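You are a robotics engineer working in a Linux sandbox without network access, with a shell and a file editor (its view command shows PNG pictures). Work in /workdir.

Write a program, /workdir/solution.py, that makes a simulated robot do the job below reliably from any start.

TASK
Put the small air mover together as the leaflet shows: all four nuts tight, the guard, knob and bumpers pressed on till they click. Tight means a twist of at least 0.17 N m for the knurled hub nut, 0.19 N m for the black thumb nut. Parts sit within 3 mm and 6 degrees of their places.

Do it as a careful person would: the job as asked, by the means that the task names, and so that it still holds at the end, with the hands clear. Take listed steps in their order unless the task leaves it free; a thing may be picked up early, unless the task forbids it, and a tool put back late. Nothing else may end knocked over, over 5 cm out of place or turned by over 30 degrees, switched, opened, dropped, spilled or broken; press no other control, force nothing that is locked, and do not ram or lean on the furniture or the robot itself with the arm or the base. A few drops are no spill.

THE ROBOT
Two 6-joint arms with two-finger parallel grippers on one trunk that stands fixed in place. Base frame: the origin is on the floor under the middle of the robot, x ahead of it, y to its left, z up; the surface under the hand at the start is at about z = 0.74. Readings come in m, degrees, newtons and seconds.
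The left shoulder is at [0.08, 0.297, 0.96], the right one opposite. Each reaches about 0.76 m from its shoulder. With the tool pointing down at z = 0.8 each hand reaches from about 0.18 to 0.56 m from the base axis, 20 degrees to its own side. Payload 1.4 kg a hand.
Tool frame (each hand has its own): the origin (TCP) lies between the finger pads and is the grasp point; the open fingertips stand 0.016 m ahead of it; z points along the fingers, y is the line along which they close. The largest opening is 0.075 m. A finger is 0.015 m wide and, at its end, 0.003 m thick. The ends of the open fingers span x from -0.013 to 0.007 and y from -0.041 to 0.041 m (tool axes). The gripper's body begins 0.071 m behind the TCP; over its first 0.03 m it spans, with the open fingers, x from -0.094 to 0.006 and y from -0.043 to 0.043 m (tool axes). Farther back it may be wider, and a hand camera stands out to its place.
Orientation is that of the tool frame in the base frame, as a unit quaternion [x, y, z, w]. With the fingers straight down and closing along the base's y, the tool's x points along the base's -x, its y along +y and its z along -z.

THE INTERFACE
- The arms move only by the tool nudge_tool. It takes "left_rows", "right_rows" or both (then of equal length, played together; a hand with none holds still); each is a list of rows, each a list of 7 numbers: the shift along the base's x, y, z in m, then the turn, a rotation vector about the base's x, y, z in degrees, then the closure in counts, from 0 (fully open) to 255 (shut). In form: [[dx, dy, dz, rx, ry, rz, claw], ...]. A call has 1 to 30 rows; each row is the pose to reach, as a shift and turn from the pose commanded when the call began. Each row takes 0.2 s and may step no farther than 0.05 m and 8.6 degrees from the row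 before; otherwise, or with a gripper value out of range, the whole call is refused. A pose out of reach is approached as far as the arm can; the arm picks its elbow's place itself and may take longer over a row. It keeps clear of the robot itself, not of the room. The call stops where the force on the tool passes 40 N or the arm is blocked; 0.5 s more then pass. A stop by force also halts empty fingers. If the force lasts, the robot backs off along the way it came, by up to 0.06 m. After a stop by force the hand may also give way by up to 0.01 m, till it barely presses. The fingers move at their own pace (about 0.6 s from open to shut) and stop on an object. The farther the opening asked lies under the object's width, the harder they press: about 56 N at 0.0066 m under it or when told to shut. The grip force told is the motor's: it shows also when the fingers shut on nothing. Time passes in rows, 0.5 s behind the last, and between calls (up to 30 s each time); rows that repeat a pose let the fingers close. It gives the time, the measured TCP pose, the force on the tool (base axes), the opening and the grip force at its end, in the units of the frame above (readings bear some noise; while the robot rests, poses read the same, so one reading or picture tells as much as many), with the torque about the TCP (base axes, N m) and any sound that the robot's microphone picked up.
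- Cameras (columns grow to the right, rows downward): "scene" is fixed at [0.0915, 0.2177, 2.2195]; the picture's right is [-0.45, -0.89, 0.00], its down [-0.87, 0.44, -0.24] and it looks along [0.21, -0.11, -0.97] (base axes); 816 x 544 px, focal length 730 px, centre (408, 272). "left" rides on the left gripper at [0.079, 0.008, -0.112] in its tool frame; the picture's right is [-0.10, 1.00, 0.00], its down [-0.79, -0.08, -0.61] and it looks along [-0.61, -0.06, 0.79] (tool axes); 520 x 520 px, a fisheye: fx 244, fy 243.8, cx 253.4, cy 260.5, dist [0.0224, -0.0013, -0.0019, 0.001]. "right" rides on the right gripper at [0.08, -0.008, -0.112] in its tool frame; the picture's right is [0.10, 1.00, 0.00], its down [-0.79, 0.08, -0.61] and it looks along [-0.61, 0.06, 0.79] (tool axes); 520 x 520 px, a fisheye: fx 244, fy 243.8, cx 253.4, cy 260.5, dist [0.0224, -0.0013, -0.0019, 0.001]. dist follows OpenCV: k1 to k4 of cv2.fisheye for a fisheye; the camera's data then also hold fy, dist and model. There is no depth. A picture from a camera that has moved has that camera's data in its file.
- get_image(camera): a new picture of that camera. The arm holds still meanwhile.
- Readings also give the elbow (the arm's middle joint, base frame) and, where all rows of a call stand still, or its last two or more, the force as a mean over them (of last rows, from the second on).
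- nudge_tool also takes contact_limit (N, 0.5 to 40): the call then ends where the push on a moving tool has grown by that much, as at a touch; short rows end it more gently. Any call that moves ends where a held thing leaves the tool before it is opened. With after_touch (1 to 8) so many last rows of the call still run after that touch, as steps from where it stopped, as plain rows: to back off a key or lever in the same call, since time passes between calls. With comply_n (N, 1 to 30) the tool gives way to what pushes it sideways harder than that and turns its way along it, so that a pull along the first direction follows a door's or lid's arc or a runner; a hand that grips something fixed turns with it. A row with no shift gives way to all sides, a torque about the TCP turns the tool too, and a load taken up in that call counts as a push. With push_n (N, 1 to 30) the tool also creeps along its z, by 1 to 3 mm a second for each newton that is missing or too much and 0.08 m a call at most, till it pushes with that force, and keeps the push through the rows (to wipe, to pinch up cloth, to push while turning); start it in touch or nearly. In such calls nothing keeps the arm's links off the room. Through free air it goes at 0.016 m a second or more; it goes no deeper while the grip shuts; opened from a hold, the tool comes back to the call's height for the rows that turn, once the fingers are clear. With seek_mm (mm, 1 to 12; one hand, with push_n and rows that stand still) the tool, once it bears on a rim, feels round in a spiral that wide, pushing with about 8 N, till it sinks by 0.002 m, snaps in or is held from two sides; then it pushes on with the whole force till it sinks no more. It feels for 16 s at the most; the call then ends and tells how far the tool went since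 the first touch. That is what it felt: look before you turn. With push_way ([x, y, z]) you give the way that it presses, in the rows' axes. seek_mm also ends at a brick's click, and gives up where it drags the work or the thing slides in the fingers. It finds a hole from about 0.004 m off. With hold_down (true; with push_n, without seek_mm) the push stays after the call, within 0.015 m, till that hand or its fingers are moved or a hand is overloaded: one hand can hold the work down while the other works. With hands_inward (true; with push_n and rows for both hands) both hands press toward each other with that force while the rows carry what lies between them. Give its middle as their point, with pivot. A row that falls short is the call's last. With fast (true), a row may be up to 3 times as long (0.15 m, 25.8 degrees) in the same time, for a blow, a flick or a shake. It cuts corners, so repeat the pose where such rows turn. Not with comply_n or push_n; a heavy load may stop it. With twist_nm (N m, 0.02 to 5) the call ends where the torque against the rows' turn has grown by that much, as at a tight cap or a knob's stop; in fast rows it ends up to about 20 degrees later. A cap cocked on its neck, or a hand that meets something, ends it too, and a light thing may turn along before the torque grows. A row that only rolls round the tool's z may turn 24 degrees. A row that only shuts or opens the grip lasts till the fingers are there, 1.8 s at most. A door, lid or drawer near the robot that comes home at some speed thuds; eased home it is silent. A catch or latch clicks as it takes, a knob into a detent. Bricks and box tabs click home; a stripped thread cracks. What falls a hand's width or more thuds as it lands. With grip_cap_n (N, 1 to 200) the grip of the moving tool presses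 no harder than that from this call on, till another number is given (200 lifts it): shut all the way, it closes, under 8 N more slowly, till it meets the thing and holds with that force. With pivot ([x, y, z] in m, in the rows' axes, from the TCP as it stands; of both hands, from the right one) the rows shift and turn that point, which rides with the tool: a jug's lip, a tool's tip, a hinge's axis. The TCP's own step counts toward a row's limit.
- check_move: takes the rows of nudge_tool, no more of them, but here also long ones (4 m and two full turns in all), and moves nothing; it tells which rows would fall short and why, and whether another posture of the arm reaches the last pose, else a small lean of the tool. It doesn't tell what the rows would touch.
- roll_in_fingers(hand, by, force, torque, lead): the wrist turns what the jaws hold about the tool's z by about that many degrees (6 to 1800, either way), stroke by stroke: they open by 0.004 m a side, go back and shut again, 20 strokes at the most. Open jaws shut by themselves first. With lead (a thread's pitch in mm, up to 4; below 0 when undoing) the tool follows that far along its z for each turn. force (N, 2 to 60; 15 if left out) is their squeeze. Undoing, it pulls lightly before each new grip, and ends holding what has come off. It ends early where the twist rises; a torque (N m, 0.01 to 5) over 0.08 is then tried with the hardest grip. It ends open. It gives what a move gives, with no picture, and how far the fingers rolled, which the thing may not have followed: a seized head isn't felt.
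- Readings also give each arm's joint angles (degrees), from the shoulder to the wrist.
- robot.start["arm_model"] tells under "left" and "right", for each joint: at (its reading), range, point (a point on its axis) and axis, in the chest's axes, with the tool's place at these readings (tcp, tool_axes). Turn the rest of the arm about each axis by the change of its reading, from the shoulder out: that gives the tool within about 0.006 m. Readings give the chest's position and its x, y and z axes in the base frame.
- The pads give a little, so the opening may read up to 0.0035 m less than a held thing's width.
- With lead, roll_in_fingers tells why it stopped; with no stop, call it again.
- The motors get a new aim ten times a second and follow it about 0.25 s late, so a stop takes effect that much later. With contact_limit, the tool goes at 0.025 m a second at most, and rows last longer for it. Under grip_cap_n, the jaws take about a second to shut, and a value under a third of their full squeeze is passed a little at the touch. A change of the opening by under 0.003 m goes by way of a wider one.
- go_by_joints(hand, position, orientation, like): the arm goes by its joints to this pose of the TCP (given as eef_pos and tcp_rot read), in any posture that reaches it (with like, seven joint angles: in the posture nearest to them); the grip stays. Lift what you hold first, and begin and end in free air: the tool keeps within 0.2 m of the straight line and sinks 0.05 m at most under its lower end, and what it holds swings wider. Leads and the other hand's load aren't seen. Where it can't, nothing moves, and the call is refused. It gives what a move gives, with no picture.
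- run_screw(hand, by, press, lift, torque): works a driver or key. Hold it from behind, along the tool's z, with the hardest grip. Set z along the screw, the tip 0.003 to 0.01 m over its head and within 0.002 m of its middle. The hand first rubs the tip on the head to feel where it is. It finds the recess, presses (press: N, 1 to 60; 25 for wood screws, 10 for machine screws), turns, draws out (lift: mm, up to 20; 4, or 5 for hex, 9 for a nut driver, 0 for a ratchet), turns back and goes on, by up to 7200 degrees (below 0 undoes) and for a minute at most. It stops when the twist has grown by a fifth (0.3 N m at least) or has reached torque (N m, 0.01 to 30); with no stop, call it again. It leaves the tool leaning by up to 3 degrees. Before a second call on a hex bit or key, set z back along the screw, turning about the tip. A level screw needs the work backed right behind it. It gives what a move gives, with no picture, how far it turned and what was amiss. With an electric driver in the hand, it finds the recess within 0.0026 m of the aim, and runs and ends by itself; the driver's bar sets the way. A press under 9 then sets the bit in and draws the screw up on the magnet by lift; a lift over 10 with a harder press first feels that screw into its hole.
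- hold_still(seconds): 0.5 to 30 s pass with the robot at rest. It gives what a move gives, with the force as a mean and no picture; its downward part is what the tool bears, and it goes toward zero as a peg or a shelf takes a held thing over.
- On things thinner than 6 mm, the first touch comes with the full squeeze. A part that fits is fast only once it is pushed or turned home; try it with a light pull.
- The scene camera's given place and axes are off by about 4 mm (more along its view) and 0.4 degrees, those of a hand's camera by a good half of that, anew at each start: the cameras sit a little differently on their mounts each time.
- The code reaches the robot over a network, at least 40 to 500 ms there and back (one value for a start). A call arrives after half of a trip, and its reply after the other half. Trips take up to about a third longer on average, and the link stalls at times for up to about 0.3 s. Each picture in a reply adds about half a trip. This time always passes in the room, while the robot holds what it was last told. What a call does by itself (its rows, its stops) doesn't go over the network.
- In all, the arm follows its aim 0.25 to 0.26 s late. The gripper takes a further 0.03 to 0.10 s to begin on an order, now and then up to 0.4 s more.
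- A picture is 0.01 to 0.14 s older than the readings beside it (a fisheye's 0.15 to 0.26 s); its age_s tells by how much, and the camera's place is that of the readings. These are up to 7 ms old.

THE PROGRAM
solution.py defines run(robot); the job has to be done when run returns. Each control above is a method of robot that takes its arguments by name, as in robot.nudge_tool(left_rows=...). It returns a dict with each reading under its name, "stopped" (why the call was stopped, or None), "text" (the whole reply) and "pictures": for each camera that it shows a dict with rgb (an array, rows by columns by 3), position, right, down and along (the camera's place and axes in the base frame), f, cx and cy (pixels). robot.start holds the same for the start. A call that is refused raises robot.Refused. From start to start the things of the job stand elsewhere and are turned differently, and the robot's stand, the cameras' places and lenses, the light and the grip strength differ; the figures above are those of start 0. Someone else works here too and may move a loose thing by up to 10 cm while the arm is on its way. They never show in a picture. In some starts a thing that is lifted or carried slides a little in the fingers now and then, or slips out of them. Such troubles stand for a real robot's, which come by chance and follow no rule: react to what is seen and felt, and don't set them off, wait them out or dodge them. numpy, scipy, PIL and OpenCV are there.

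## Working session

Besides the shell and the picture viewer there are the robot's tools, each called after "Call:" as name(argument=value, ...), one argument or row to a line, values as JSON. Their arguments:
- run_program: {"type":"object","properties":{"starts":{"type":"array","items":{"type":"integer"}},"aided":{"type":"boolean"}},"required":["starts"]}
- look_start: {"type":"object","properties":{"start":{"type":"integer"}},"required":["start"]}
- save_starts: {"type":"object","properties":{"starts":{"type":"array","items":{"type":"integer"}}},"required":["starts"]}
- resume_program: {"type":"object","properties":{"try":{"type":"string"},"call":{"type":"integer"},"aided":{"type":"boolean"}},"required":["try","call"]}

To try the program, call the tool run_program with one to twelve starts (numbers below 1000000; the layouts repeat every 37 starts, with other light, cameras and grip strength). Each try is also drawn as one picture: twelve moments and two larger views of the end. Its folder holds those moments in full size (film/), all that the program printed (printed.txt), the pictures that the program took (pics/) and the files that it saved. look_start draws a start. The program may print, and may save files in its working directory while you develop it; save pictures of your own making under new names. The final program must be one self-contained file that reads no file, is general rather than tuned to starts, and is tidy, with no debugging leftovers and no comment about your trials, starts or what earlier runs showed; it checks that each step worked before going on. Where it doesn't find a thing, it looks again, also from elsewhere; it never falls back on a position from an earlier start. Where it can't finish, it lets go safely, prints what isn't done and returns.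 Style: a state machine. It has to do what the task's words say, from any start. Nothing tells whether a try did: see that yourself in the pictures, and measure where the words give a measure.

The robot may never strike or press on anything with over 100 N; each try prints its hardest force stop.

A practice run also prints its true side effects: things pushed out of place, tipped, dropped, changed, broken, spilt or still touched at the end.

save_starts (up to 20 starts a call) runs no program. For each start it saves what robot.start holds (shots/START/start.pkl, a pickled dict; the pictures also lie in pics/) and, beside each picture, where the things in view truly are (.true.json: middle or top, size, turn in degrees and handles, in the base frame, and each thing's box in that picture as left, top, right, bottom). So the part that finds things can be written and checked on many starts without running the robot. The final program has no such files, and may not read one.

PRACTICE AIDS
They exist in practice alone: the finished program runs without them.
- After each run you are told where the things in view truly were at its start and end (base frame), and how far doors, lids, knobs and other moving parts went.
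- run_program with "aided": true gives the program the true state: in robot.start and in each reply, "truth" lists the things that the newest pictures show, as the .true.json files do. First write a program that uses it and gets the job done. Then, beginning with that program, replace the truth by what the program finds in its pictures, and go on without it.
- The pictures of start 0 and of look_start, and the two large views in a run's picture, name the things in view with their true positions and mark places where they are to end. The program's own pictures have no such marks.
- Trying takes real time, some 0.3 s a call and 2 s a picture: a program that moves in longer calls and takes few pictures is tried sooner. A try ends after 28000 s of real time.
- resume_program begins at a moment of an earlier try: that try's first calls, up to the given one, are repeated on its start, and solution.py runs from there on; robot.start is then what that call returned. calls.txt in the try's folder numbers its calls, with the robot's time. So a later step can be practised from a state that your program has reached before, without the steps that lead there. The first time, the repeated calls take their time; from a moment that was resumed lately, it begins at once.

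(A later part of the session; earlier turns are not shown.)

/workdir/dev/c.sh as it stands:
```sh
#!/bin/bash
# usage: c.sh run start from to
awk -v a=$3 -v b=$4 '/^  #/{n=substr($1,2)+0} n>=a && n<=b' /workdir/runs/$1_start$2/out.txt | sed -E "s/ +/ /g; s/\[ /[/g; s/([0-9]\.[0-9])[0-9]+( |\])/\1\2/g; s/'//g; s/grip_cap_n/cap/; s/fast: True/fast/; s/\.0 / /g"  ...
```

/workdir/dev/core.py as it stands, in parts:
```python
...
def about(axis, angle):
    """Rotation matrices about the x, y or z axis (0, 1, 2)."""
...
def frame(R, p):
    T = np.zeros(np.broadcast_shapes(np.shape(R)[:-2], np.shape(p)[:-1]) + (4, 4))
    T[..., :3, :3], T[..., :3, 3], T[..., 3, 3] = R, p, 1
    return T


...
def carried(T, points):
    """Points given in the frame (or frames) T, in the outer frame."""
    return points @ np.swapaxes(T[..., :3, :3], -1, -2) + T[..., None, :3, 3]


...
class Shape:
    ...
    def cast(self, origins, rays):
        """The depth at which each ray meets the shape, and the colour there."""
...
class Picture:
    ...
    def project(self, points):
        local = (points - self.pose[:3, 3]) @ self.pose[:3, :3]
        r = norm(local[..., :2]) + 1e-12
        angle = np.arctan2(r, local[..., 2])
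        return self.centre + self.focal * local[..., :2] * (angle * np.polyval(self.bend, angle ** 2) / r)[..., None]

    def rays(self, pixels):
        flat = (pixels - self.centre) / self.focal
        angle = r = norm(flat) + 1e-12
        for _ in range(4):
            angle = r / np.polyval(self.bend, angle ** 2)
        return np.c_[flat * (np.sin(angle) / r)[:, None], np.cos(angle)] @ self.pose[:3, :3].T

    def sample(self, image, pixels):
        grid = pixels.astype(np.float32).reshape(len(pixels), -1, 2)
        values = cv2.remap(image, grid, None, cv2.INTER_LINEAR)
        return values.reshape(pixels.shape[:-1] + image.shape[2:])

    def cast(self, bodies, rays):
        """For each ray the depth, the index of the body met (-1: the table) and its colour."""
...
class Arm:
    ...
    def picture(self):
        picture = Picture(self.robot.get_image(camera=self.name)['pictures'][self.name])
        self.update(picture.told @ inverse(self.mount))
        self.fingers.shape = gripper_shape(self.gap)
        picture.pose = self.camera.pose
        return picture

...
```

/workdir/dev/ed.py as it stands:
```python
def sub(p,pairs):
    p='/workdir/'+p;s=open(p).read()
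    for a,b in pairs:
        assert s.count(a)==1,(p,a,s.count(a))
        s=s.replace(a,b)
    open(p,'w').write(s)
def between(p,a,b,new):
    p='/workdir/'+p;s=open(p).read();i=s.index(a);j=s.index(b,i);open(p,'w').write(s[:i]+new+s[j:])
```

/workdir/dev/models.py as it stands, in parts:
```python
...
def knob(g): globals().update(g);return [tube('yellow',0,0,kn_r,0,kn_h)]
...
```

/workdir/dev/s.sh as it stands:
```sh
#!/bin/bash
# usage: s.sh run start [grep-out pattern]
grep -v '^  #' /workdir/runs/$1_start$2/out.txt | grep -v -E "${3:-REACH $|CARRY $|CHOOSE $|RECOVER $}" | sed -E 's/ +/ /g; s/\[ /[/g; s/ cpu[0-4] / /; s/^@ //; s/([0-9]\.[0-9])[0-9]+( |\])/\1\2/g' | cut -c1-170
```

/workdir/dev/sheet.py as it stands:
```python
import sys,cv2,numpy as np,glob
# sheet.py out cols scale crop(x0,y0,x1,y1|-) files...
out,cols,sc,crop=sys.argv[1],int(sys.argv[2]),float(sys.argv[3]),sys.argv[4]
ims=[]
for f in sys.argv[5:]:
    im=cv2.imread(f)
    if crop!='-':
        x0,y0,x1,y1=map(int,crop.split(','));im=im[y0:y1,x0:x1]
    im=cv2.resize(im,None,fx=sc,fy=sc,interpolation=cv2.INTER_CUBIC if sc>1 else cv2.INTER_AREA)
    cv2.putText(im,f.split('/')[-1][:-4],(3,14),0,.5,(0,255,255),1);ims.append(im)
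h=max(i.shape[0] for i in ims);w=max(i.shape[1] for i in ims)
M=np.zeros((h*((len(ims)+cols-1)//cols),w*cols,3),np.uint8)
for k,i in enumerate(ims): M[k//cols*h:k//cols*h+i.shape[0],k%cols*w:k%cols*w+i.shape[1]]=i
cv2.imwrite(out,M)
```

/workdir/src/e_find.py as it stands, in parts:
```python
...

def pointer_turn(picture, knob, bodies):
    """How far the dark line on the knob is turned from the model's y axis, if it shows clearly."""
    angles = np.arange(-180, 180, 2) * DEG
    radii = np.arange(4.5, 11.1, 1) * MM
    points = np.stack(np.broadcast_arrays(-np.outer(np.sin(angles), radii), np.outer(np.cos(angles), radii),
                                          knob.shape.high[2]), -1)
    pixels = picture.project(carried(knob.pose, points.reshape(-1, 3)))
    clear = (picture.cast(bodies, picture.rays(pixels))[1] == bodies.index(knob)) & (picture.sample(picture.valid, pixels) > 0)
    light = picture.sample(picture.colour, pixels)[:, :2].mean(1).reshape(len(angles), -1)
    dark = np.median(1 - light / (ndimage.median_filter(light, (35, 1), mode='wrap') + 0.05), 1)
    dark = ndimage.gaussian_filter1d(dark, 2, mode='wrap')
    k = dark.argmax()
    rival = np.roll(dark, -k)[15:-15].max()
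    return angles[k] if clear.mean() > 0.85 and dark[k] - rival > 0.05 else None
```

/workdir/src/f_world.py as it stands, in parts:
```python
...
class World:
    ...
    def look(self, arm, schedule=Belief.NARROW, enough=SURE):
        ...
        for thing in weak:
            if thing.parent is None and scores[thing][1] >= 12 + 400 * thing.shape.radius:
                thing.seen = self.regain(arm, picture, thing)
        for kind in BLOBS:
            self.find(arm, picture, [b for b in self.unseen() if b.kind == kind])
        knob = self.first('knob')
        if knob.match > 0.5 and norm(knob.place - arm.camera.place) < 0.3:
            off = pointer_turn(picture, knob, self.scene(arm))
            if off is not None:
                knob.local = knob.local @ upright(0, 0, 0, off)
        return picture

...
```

```bash
cd /workdir/dev; python - <<'EOF'
from ed import *
between('src/e_find.py','def pointer_turn(','    return angles[k] if',"""def pointer_turn(picture, knob, bodies):
    \"\"\"How far the dark line on the knob is turned from the model's y axis, if it shows clearly.\"\"\"
    radii, across = np.arange(4.5, 11.6, 0.5), np.arange(-3, 3.1, 0.25)

    def pixels(angles, sideways):
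        points = np.stack(np.broadcast_arrays(-sideways, radii[:, None], 17.6), -1).reshape(-1, 3) * MM
        return picture.project(carried(knob.pose @ frame(about(2, angles), np.zeros(3)), points))

    angles = np.arange(-180, 180, 3) * DEG
    fan = pixels(angles, np.zeros(1))
    clear = picture.cast(bodies, picture.rays(fan.reshape(-1, 2)))[1] == bodies.index(knob)
    light = picture.sample(picture.colour, fan)[..., :2].mean(-1)
    dark = np.median(1 - light / (ndimage.median_filter(light, (23, 1), mode='wrap') + 0.05), 1)
    dark = ndimage.gaussian_filter1d(dark, 1.3, mode='wrap')
    if (clear * picture.sample(picture.valid, fan).ravel()).mean() < 0.85 or dark.max() - np.roll(dark, -dark.argmax())[10:-10].max() < 0.05:
        return None
    angle = angles[dark.argmax()]
    for _ in range(2):
        light = picture.sample(picture.colour, pixels(angle, across))[:, :2].mean(1).reshape(len(radii), -1)
        dark = np.maximum(1 - light / (np.linspace(light[:, 0], light[:, -1], len(across)).T + 1e-3), 0) ** 2
        middles = dark @ across / (dark.sum(1) + 1e-9)
        angle += np.polyfit(np.r_[0, radii], np.r_[0, middles], 1, w=np.r_[0.25, np.ones(len(radii))])[0]
    return angle
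""")
s=open('/workdir/src/e_find.py').read();i=s.index('    return angles[k] if');open('/workdir/src/e_find.py','w').write(s[:i]+'\n')
sub('src/f_world.py',[("            if off is not None:\n","            if off is not None and (knob is not arm.held or abs(off) > 7 * DEG):\n")])
EOF
./s.sh 017 3 | grep upper | cut -c1-140; ./c.sh 017 3 408 432 170
```

```text
393-393 t734+0 upper CHOOSE upper l30 cost 4.1 from [0.6 0.2] to seat dyaw -26
396-401 t744+7 upper GRASP gap 40.8
402-412 t755+18 cpu12 upper ALIGN miss [3.0 0.7 28.7 ] skew [3.7 1.0] m0.47/426
412-420 t774+15 cpu5 upper INSERT miss [-2.3 -9.5 12.1] skew [2.6 -2.3] m0.00/0
420-434 t788+28 cpu27 upper ALIGN miss [-1.0 1.6 21. ] skew [0.2 -0.0] m0.00/0
upper, insert: the part has slipped from the fingers
434-439 t817+14 cpu5 upper INSERT BAD miss [-4.4 -4.1 1.2] skew [2.4 0.1] m0.00/0
upper, search: the lower is not to be found
443-545 t835+285 cpu114 upper SEARCH BAD 
upper, search: the lower is not to be found
549-651 t1126+290 cpu125 upper SEARCH BAD 
Not done: upper, nut, nut, nut, bumper, bumper, bumper, guard
651-652 t1416+4 upper FINISH 
 #408 t767 l 5r [-4.4 -4.2 1.0] 5d c136 -> [330.5 -68.6 857.7] F[-6.5 7.6 2.1] Mz0.4 g40.7/42 
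 #409 look l fin0.77/31 low0.64/146 upp*0.35/436 imp0.03/54 hub0.10/8
 #410 look l fin0.78/32 low0.69/168 upp*0.62/452 imp0.07/55 hub0.79/7 gri0.71/6
 #411 t774 l 6r [-3.5 -2.2 -1.4] 7d c136 -> [329. -72.2 858. ] F[-5. 6.9 3.2] Mz0.5 g40.1/40 
 #412 look l fin0.76/31 low0.70/155 upp*0.47/426 imp0.06/56 hub0.50/11
@ 402-412 t755+18 cpu12 upper ALIGN miss [3 0.7 28.7 ] skew [3.7 1.0] m0.47/426
 #413 t777 l 8r [-1.5 -1.8 -16.2] 3d c136 -> [321.8 -74.3 847.6] F[2.9 1.1 14.2] Mz0.3 g39.8/33 
 #414 t779 l 5r [-0 0 -14.8] 0d c136 -> [319.1 -73.1 842.3] F[3.8 6.9 29.5] Mz0.2 g40.0/32 
 #415 look l fin0.76/31 low0.46/103 upp*0.49/349 imp0.32/52 hub0.04/32
 #416 t782 l 5r [-0 0 -15.8] 0d c136 -> [316.1 -73.5 831.6] F[3.3 6.8 36.1] Mz0.1 g38.4/26 
 #417 look l fin0.75/29 low0.41/80 imp0.14/49 hub0.28/40
 #418 look l fin0.78/29 low0.47/77 imp0.13/46 hub0.27/39
 #419 t787 l 4r [-11.1 -0.3 23.8] 4d c136 -> [317.9 -76.3 840.3] F[5.7 1.1 15.8] Mz0.3 g37.9/23 
 #420 t788 l 4r [-0 0 14.5] 0d c136 -> [318.2 -75.2 844.9] F[-2.3 6.2 -3. ] Mz0.2 g37.9/24 
@ 412-420 t774+15 cpu5 upper INSERT miss [-2.3 -9.5 12.1] skew [2.6 -2.3] m0.00/0
 #421 look l fin0.80/30 low0.56/82 imp0.47/55 hub0.49/29
 #422 look l fin0.78/30 low0.58/81 imp0.46/56 hub0.48/29
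 #423 t798 l 4r [6.2 6.7 6.3 ] 5d c136 -> [316.4 -73.1 853.9] F[-5.5 6.2 -2.7] Mz0 g37.9/24 
 #424 look l fin0.79/30 low0.59/71 imp0.44/64 hub0.37/30
 #425 look l fin0.76/29 low0.62/73 imp0.48/64 hub0.38/30
 #426 t804 l 4r [10.1 3.3 2.9] 2d c136 -> [319.8 -70.4 855.1] F[5.2 -5.1 -2.7] Mz0 g37.9/24 
 #427 look l fin0.79/27 low0.54/65 imp0.50/62 hub0.29/29
 #428 look l fin0.77/29 low0.54/61 imp0.48/64 hub0.37/30
 #429 t809 l 3r [9.7 -1.1 0.8] 2d c136 -> [329.1 -71.9 858. ] F[-1. 0.3 -1.9] Mz0 g37.9/24 
 #430 look l fin0.80/29 low0.71/113 imp0.50/62 hub0.24/22 gri0.76/6
 #431 look l fin0.81/29 low0.72/116 imp0.48/62 hub0.27/21 gri0.83/6
 #432 t817 l 3r [-3.9 6.3 -1.3] 1d c136 -> [327.7 -68. 854.7] F[3.7 -5.3 -2.7] Mz0 g37.9/24 
```

```bash
cd /workdir/dev; ./c.sh 017 3 400 408 170; python sheet.py ../v/a.png 4 0.38 - ../runs/017_start3/ov/{400,403,405,407,410,415,422,443}.jpg
```

```text
 #400 t750 l 1r [0. 0. 0.] 0d c136 {cap: 200} -> [631.9 168.2 788.9] F[8.5 -0.9 1.8] Mz-0 g40.8/45 
 #401 t752 l 4r [1.3 -0.2 29.9] 0d c136 -> [629.9 169.6 810.9] F[1.2 -0.6 -6.3] Mz-0 g40.8/44 
@ 396-401 t744+7 cpu1 upper GRASP gap 40.8
 #402 t755 l 15r [-304.2 -239.3 85.9] 26d c136 -> [321.9 -66.9 900.3] F[2.9 -3.2 -2.7] Mz-0 g40.5/43 
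@ 401-402 t752+4 cpu0 upper CARRY 
 #403 look l fin0.82/30 low0.65/164 upp*0.62/408
 #404 t760 l 8r [6.5 -3.2 -45.2] 4d c136 -> [334.1 -66.2 860.8] F[-6.2 2.6 5.5] Mz0.3 g40.6/42 
 #405 look l fin0.82/29 low0.67/157 upp*0.58/405 gri0.63/11
 #406 t764 l 5r [-8.2 -0.8 -3.4 ] 5d c136 -> [332.8 -65.9 856.5] F[-7.1 7.8 2.2] Mz0.2 g40.5/43 
 #407 look l fin0.79/30 low0.68/155 upp*0.45/415 imp0.00/42 gri0.62/6
 #408 t767 l 5r [-4.4 -4.2 1.0] 5d c136 -> [330.5 -68.6 857.7] F[-6.5 7.6 2.1] Mz0.4 g40.7/42 [ WARN:0@0.017] global loadsave.cpp:275 findDecoder imread_('../runs/017_start3/ov/400.jpg'): can't open/read file: check file path/integrity
Traceback (most recent call last):
  File "/workdir/dev/sheet.py", line 9, in <module>
    im=cv2.resize(im,None,fx=sc,fy=sc,interpolation=cv2.INTER_CUBIC if sc>1 else cv2.INTER_AREA)
cv2.error: OpenCV(4.12.0) /io/opencv/modules/imgproc/src/resize.cpp:4208: error: (-215:Assertion failed) !ssize.empty() in function 'resize'
```

View /workdir/v/a.png

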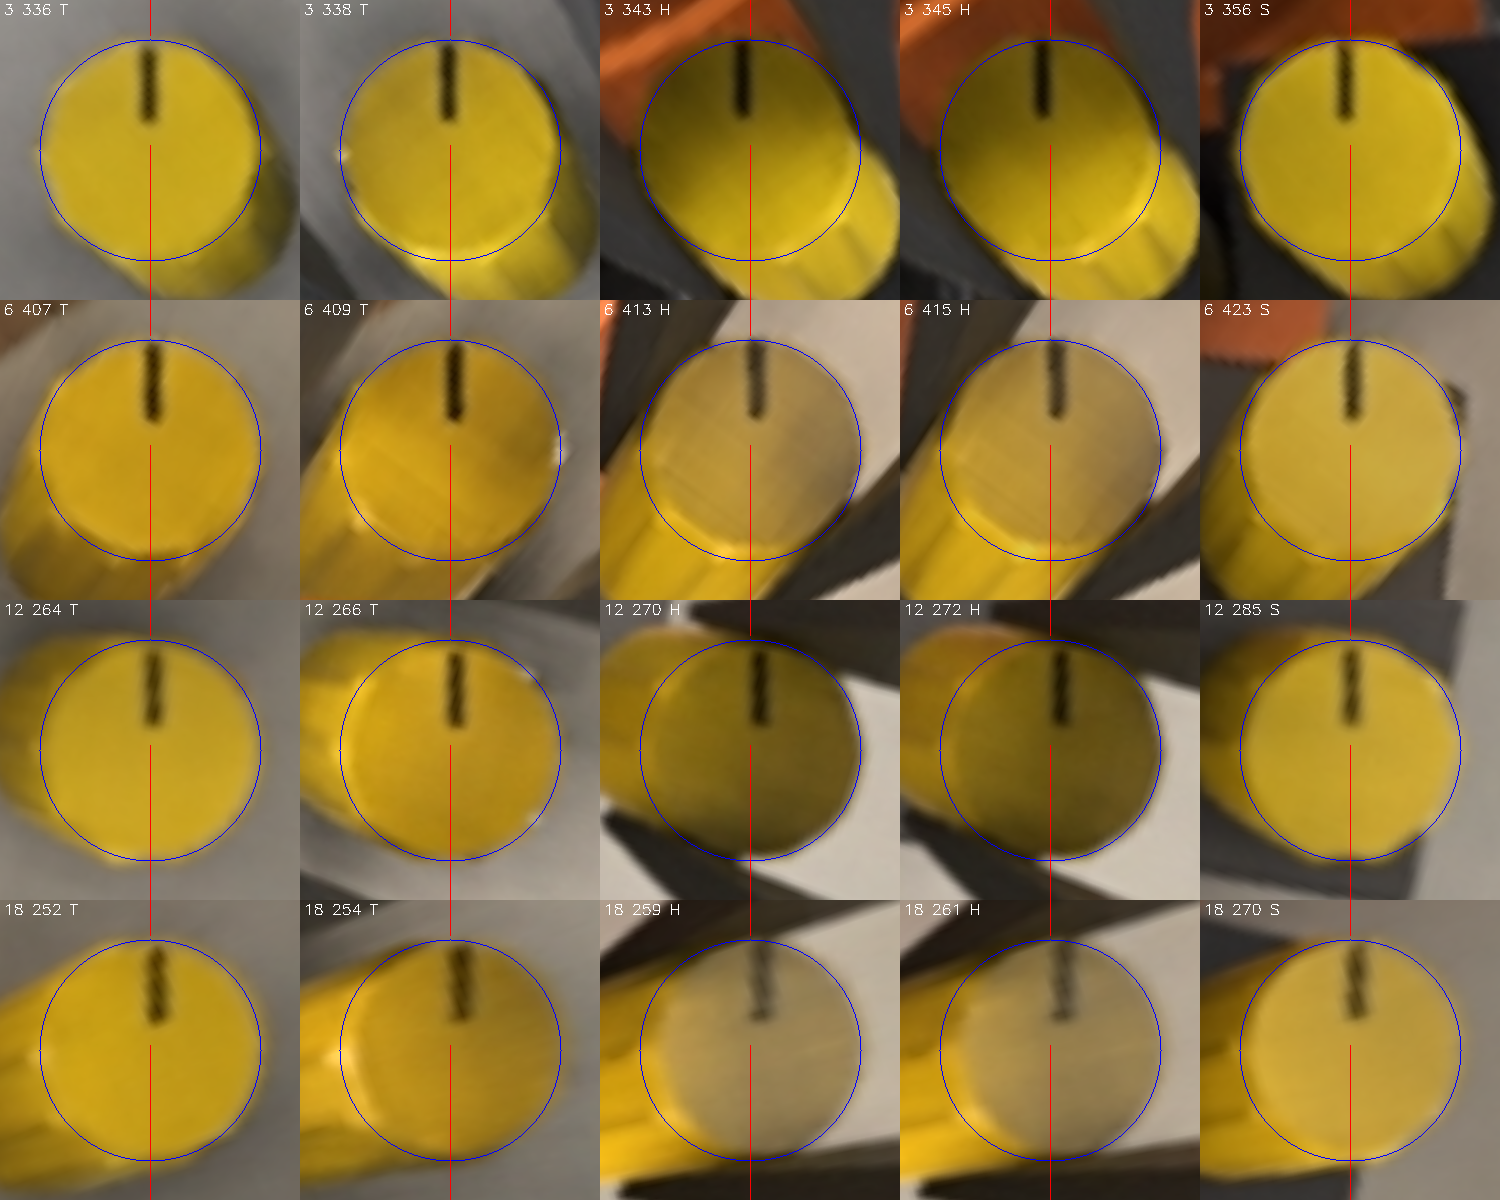

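```bash
cd /workdir/dev; python sheet.py ../v/b.png 3 0.48 - ../runs/017_start3/ov/{403,405,407,410,415,443}.jpg
```

```text
(no output)
```

View /workdir/v/b.png

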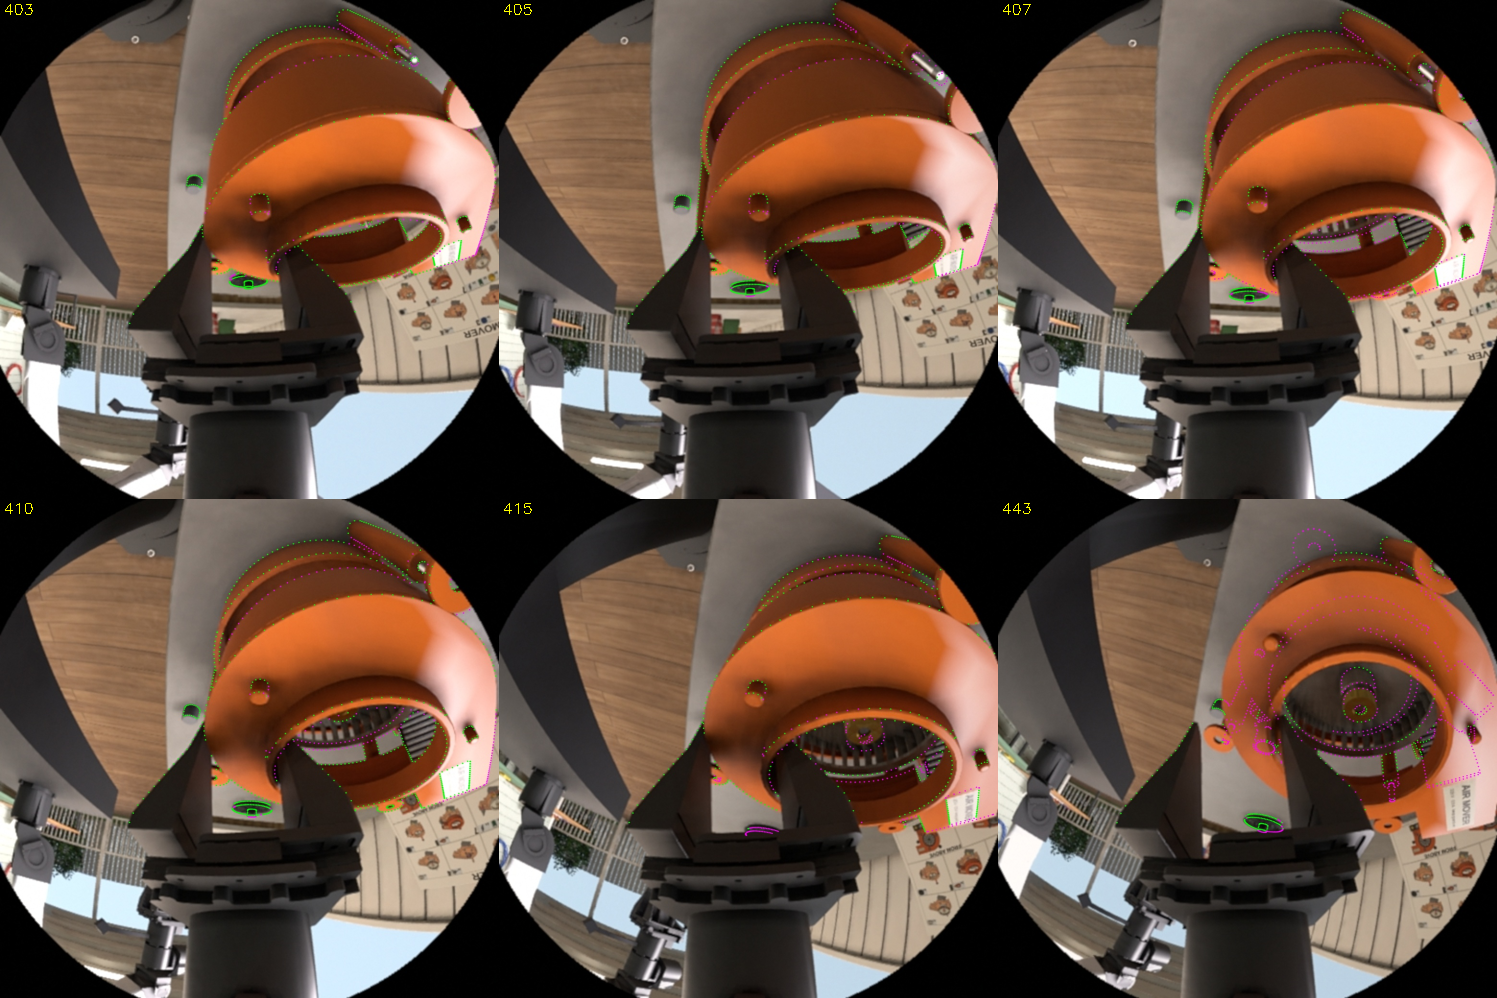

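```bash
cd /workdir/dev; ./s.sh 017 19 | grep -A3 -B2 "impeller, carry" | cut -c1-140; n=$(grep -A1 "impeller, carry" ../runs/017_start19/out.txt | tail -1 | sed -E 's/@ ([0-9]+)-.*/\1/'); ./c.sh 017 19 $((n-1)) $((n+2)) 260; ./s.sh 017 10 | grep -A3 -B2 "upper, carry" | cut -c1-140;  n=$(grep -A1 "upper, carry" ../runs/017_start10/out.txt | tail -1 | sed -E 's/@ ([0-9]+)-.*/\1/'); ./c.sh 017 10 $((n-1)) $((n+2)) 330; grep -h SURVEY ../runs/017_start{2,3,6,10,13,15}/out.txt | cut -c1-120; ./s.sh 017 2 | grep grille | cut -c1-130 | sed -n '1,9p;28,50p'
```

```text
188-188 t361+0 impeller CHOOSE impeller r38 cost 8.8 from [0.6 -0.1] to [0.5 -0.0] dyaw -2
191-195 t372+7 impeller GRASP gap 15.1
impeller, carry: the part has slipped from the fingers
195-195 t379+0 impeller CARRY BAD 
199-205 t383+12 impeller SEARCH 
205-205 t395+0 impeller CHOOSE impeller r38 cost 8.8 from [0.6 -0.1] to [0.5 -0.0] dyaw -0
 #194 t378 r 1r [0. 0. 0.] 0d c195 {cap: 200} -> [667.2 -163.2 765.7] F[-10.5 -1.5 2.7] Mz0 g25.1/58 
 #195 t379 r 4r [-1.2 -0.2 29.3] 0d c195 -> [667.3 -163.2 788.1] F[0.3 -0.4 -3.3] Mz0 g15.1/0 
@ 191-195 t372+7 cpu1 impeller GRASP gap 15.1
impeller, carry: the part has slipped from the fingers
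@ 195-195 t379+0 cpu0 impeller CARRY BAD 
 #196 t380 r 1r [-1.1 -1.3 -8. ] 1d c195 -> [667. -163.6 788.5] F[5.2 0.3 0. ] Mz0 g20.2/0 STOP stopped in row 1 (right hand): the held thing left the tool; the commanded pose is now the measured one stopped in row 1 (right hand): the held thing left the tool;
 #197 t381 r 1r [0. 0. 0.] 0d c159 {cap: 200} -> [667. -163.3 788.5] F[0.1 -0.1 0.4] Mz0 g28.0/0 
409-409 t836+0 upper CHOOSE upper l38 cost 7.4 from [0.6 0.2 ] to seat dyaw 3
412-416 t849+7 upper GRASP gap 41.1
upper, carry: the left arm was stopped on its way
416-417 t857+2 upper CARRY BAD 
421-421 t863+0 upper CHOOSE upper l38 cost 7.0 from [0.6 0.1] to seat dyaw -21
423-427 t868+7 upper GRASP gap 41.3
 #415 t855 l 1r [0. 0. 0.] 0d c136 {cap: 200} -> [682.7 272.8 792.5] F[-8.6 0. 1.3] Mz0 g41.1/36 
 #416 t857 l 4r [-1.5 0 29.3] 0d c136 -> [676.9 275.3 808.7] F[3.8 -0.7 -5.5] Mz0 g41.1/36 
@ 412-416 t849+7 cpu1 upper GRASP gap 41.1
 #417 t859 l 17r [-184.2 -328.4 84.9] 3d c136 -> [648.7 134. 975. ] F[-0.4 2.1 1.5] Mz0 g35.1/0 STOP stopped in row 9 (left hand): the held thing left the tool; the commanded pose is now the measured one stopped in row 9 (left hand): the held thing left the tool; the commanded pose is now the measured one
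upper, carry: the left arm was stopped on its way
@ 416-417 t857+2 cpu0 upper CARRY BAD 
 #418 t860 l 1r [0. 0. 0.] 0d c136 -> [650.3 133.8 975.5] F[0.8 0.3 2.8] Mz0 g35.1/0 
@ 0-41 t0+118 cpu40 mount SURVEY unseen [] bounds [ 0.32 -0.51  0.75  0.42]
@ 0-52 t0+127 cpu50 mount SURVEY unseen [] bounds [ 0.27 -0.62  0.82  0.31]
@ 0-54 t0+133 cpu50 mount SURVEY unseen [] bounds [ 0.37 -0.54  0.72  0.52]
@ 0-61 t0+151 cpu52 mount SURVEY unseen [] bounds [ 0.38 -0.62  0.79  0.46]
@ 0-55 t0+136 cpu58 mount SURVEY unseen ['motor'] bounds [ 0.37 -0.58  0.7   0.36]
@ 0-43 t0+114 cpu52 mount SURVEY unseen [] bounds [ 0.3  -0.51  0.74  0.54]
309-309 t732+0 grille CHOOSE grille r30 cost 4.0 from [0.6 -0.4] to seat dyaw 3
311-315 t738+8 grille GRASP gap 4.0
316-321 t752+8 cpu8 grille ALIGN miss [-1.1 -0.5 39.4] skew [0.1 0.0] m0.00/0
321-324 t760+10 grille INSERT miss [3.5 0.8 43.3] skew [0.5 -0.2] m0.00/0
324-332 t770+13 cpu10 grille ALIGN miss [-1. -0.3 42.9] skew [0.2 -0.1] m0.00/0
332-335 t783+9 grille INSERT miss [5.0 2.1 42.5] skew [2. -0.4] m0.00/0
335-343 t792+12 cpu9 grille ALIGN miss [-0.7 -0.2 41.6] skew [0.0 0.0] m0.00/0
343-346 t804+9 grille INSERT miss [4.5 -0.0 42.0] skew [1.1 0.1] m0.00/0
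346-351 t813+8 cpu8 grille ALIGN miss [2.2 0.5 41.4] skew [0.1 0.2] m0.00/0
grille, insert: the part does not go home on its seat
432-433 t978+6 grille INSERT BAD miss [5.5 1.5 36.3] skew [0.9 0.1] m0.00/0
436-444 t989+12 cpu9 grille ALIGN miss [-3.1 -0.2 41.8] skew [0.0 -0.1] m0.00/0
444-448 t1002+8 grille INSERT miss [-4.9 -0.5 1.9] skew [0.3 0.4] m0.00/0
grille, release: the part sits askew
448-452 t1010+9 grille RELEASE BAD miss [-4.7 -1.0 2.0] skew [0.4 0.4] m0.77/69 TRUE [124.7 54.4 7. ] yaw -179 tilt 0
456-456 t1025+0 grille CHOOSE grille l10 cost 0.4 from [0.3 0.0] to seat dyaw -1
459-463 t1037+9 grille GRASP gap 4.0
464-472 t1048+11 cpu7 grille ALIGN miss [-3.7 0.2 42.4] skew [0.0 0.0] m0.00/0
472-476 t1059+8 grille INSERT miss [-4.5 -0.1 2.3] skew [0.3 0.0] m0.00/0
grille, release: the part sits askew
476-480 t1067+9 grille RELEASE BAD miss [-3.9 0.0 1.5] skew [0.9 0.1] m0.80/73 TRUE [124.7 54.4 7. ] yaw -180 tilt 0
484-484 t1082+0 grille CHOOSE grille l10 cost 0.4 from [0.3 0.0] to seat dyaw 0
486-490 t1086+9 grille GRASP gap 4.3
491-502 t1096+15 cpu9 grille ALIGN miss [-3.0 0.0 42.0] skew [0.1 -0.3] m0.00/0
502-505 t1112+8 grille INSERT miss [-6.9 4.3 42.3] skew [0.4 -0.2] m0.00/0
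505-510 t1120+6 cpu6 grille ALIGN miss [-0.9 -0.0 42.3] skew [0.1 -0.2] m0.00/0
510-514 t1126+8 grille INSERT miss [-1.3 0.0 1.5] skew [0.4 -0.0] m0.00/0
514-518 t1135+8 grille RELEASE miss [-1.2 0.1 0. ] skew [0.2 -0.2 ] m0.80/68 TRUE [124.7 54.4 7. ] yaw -180 tilt 0
```

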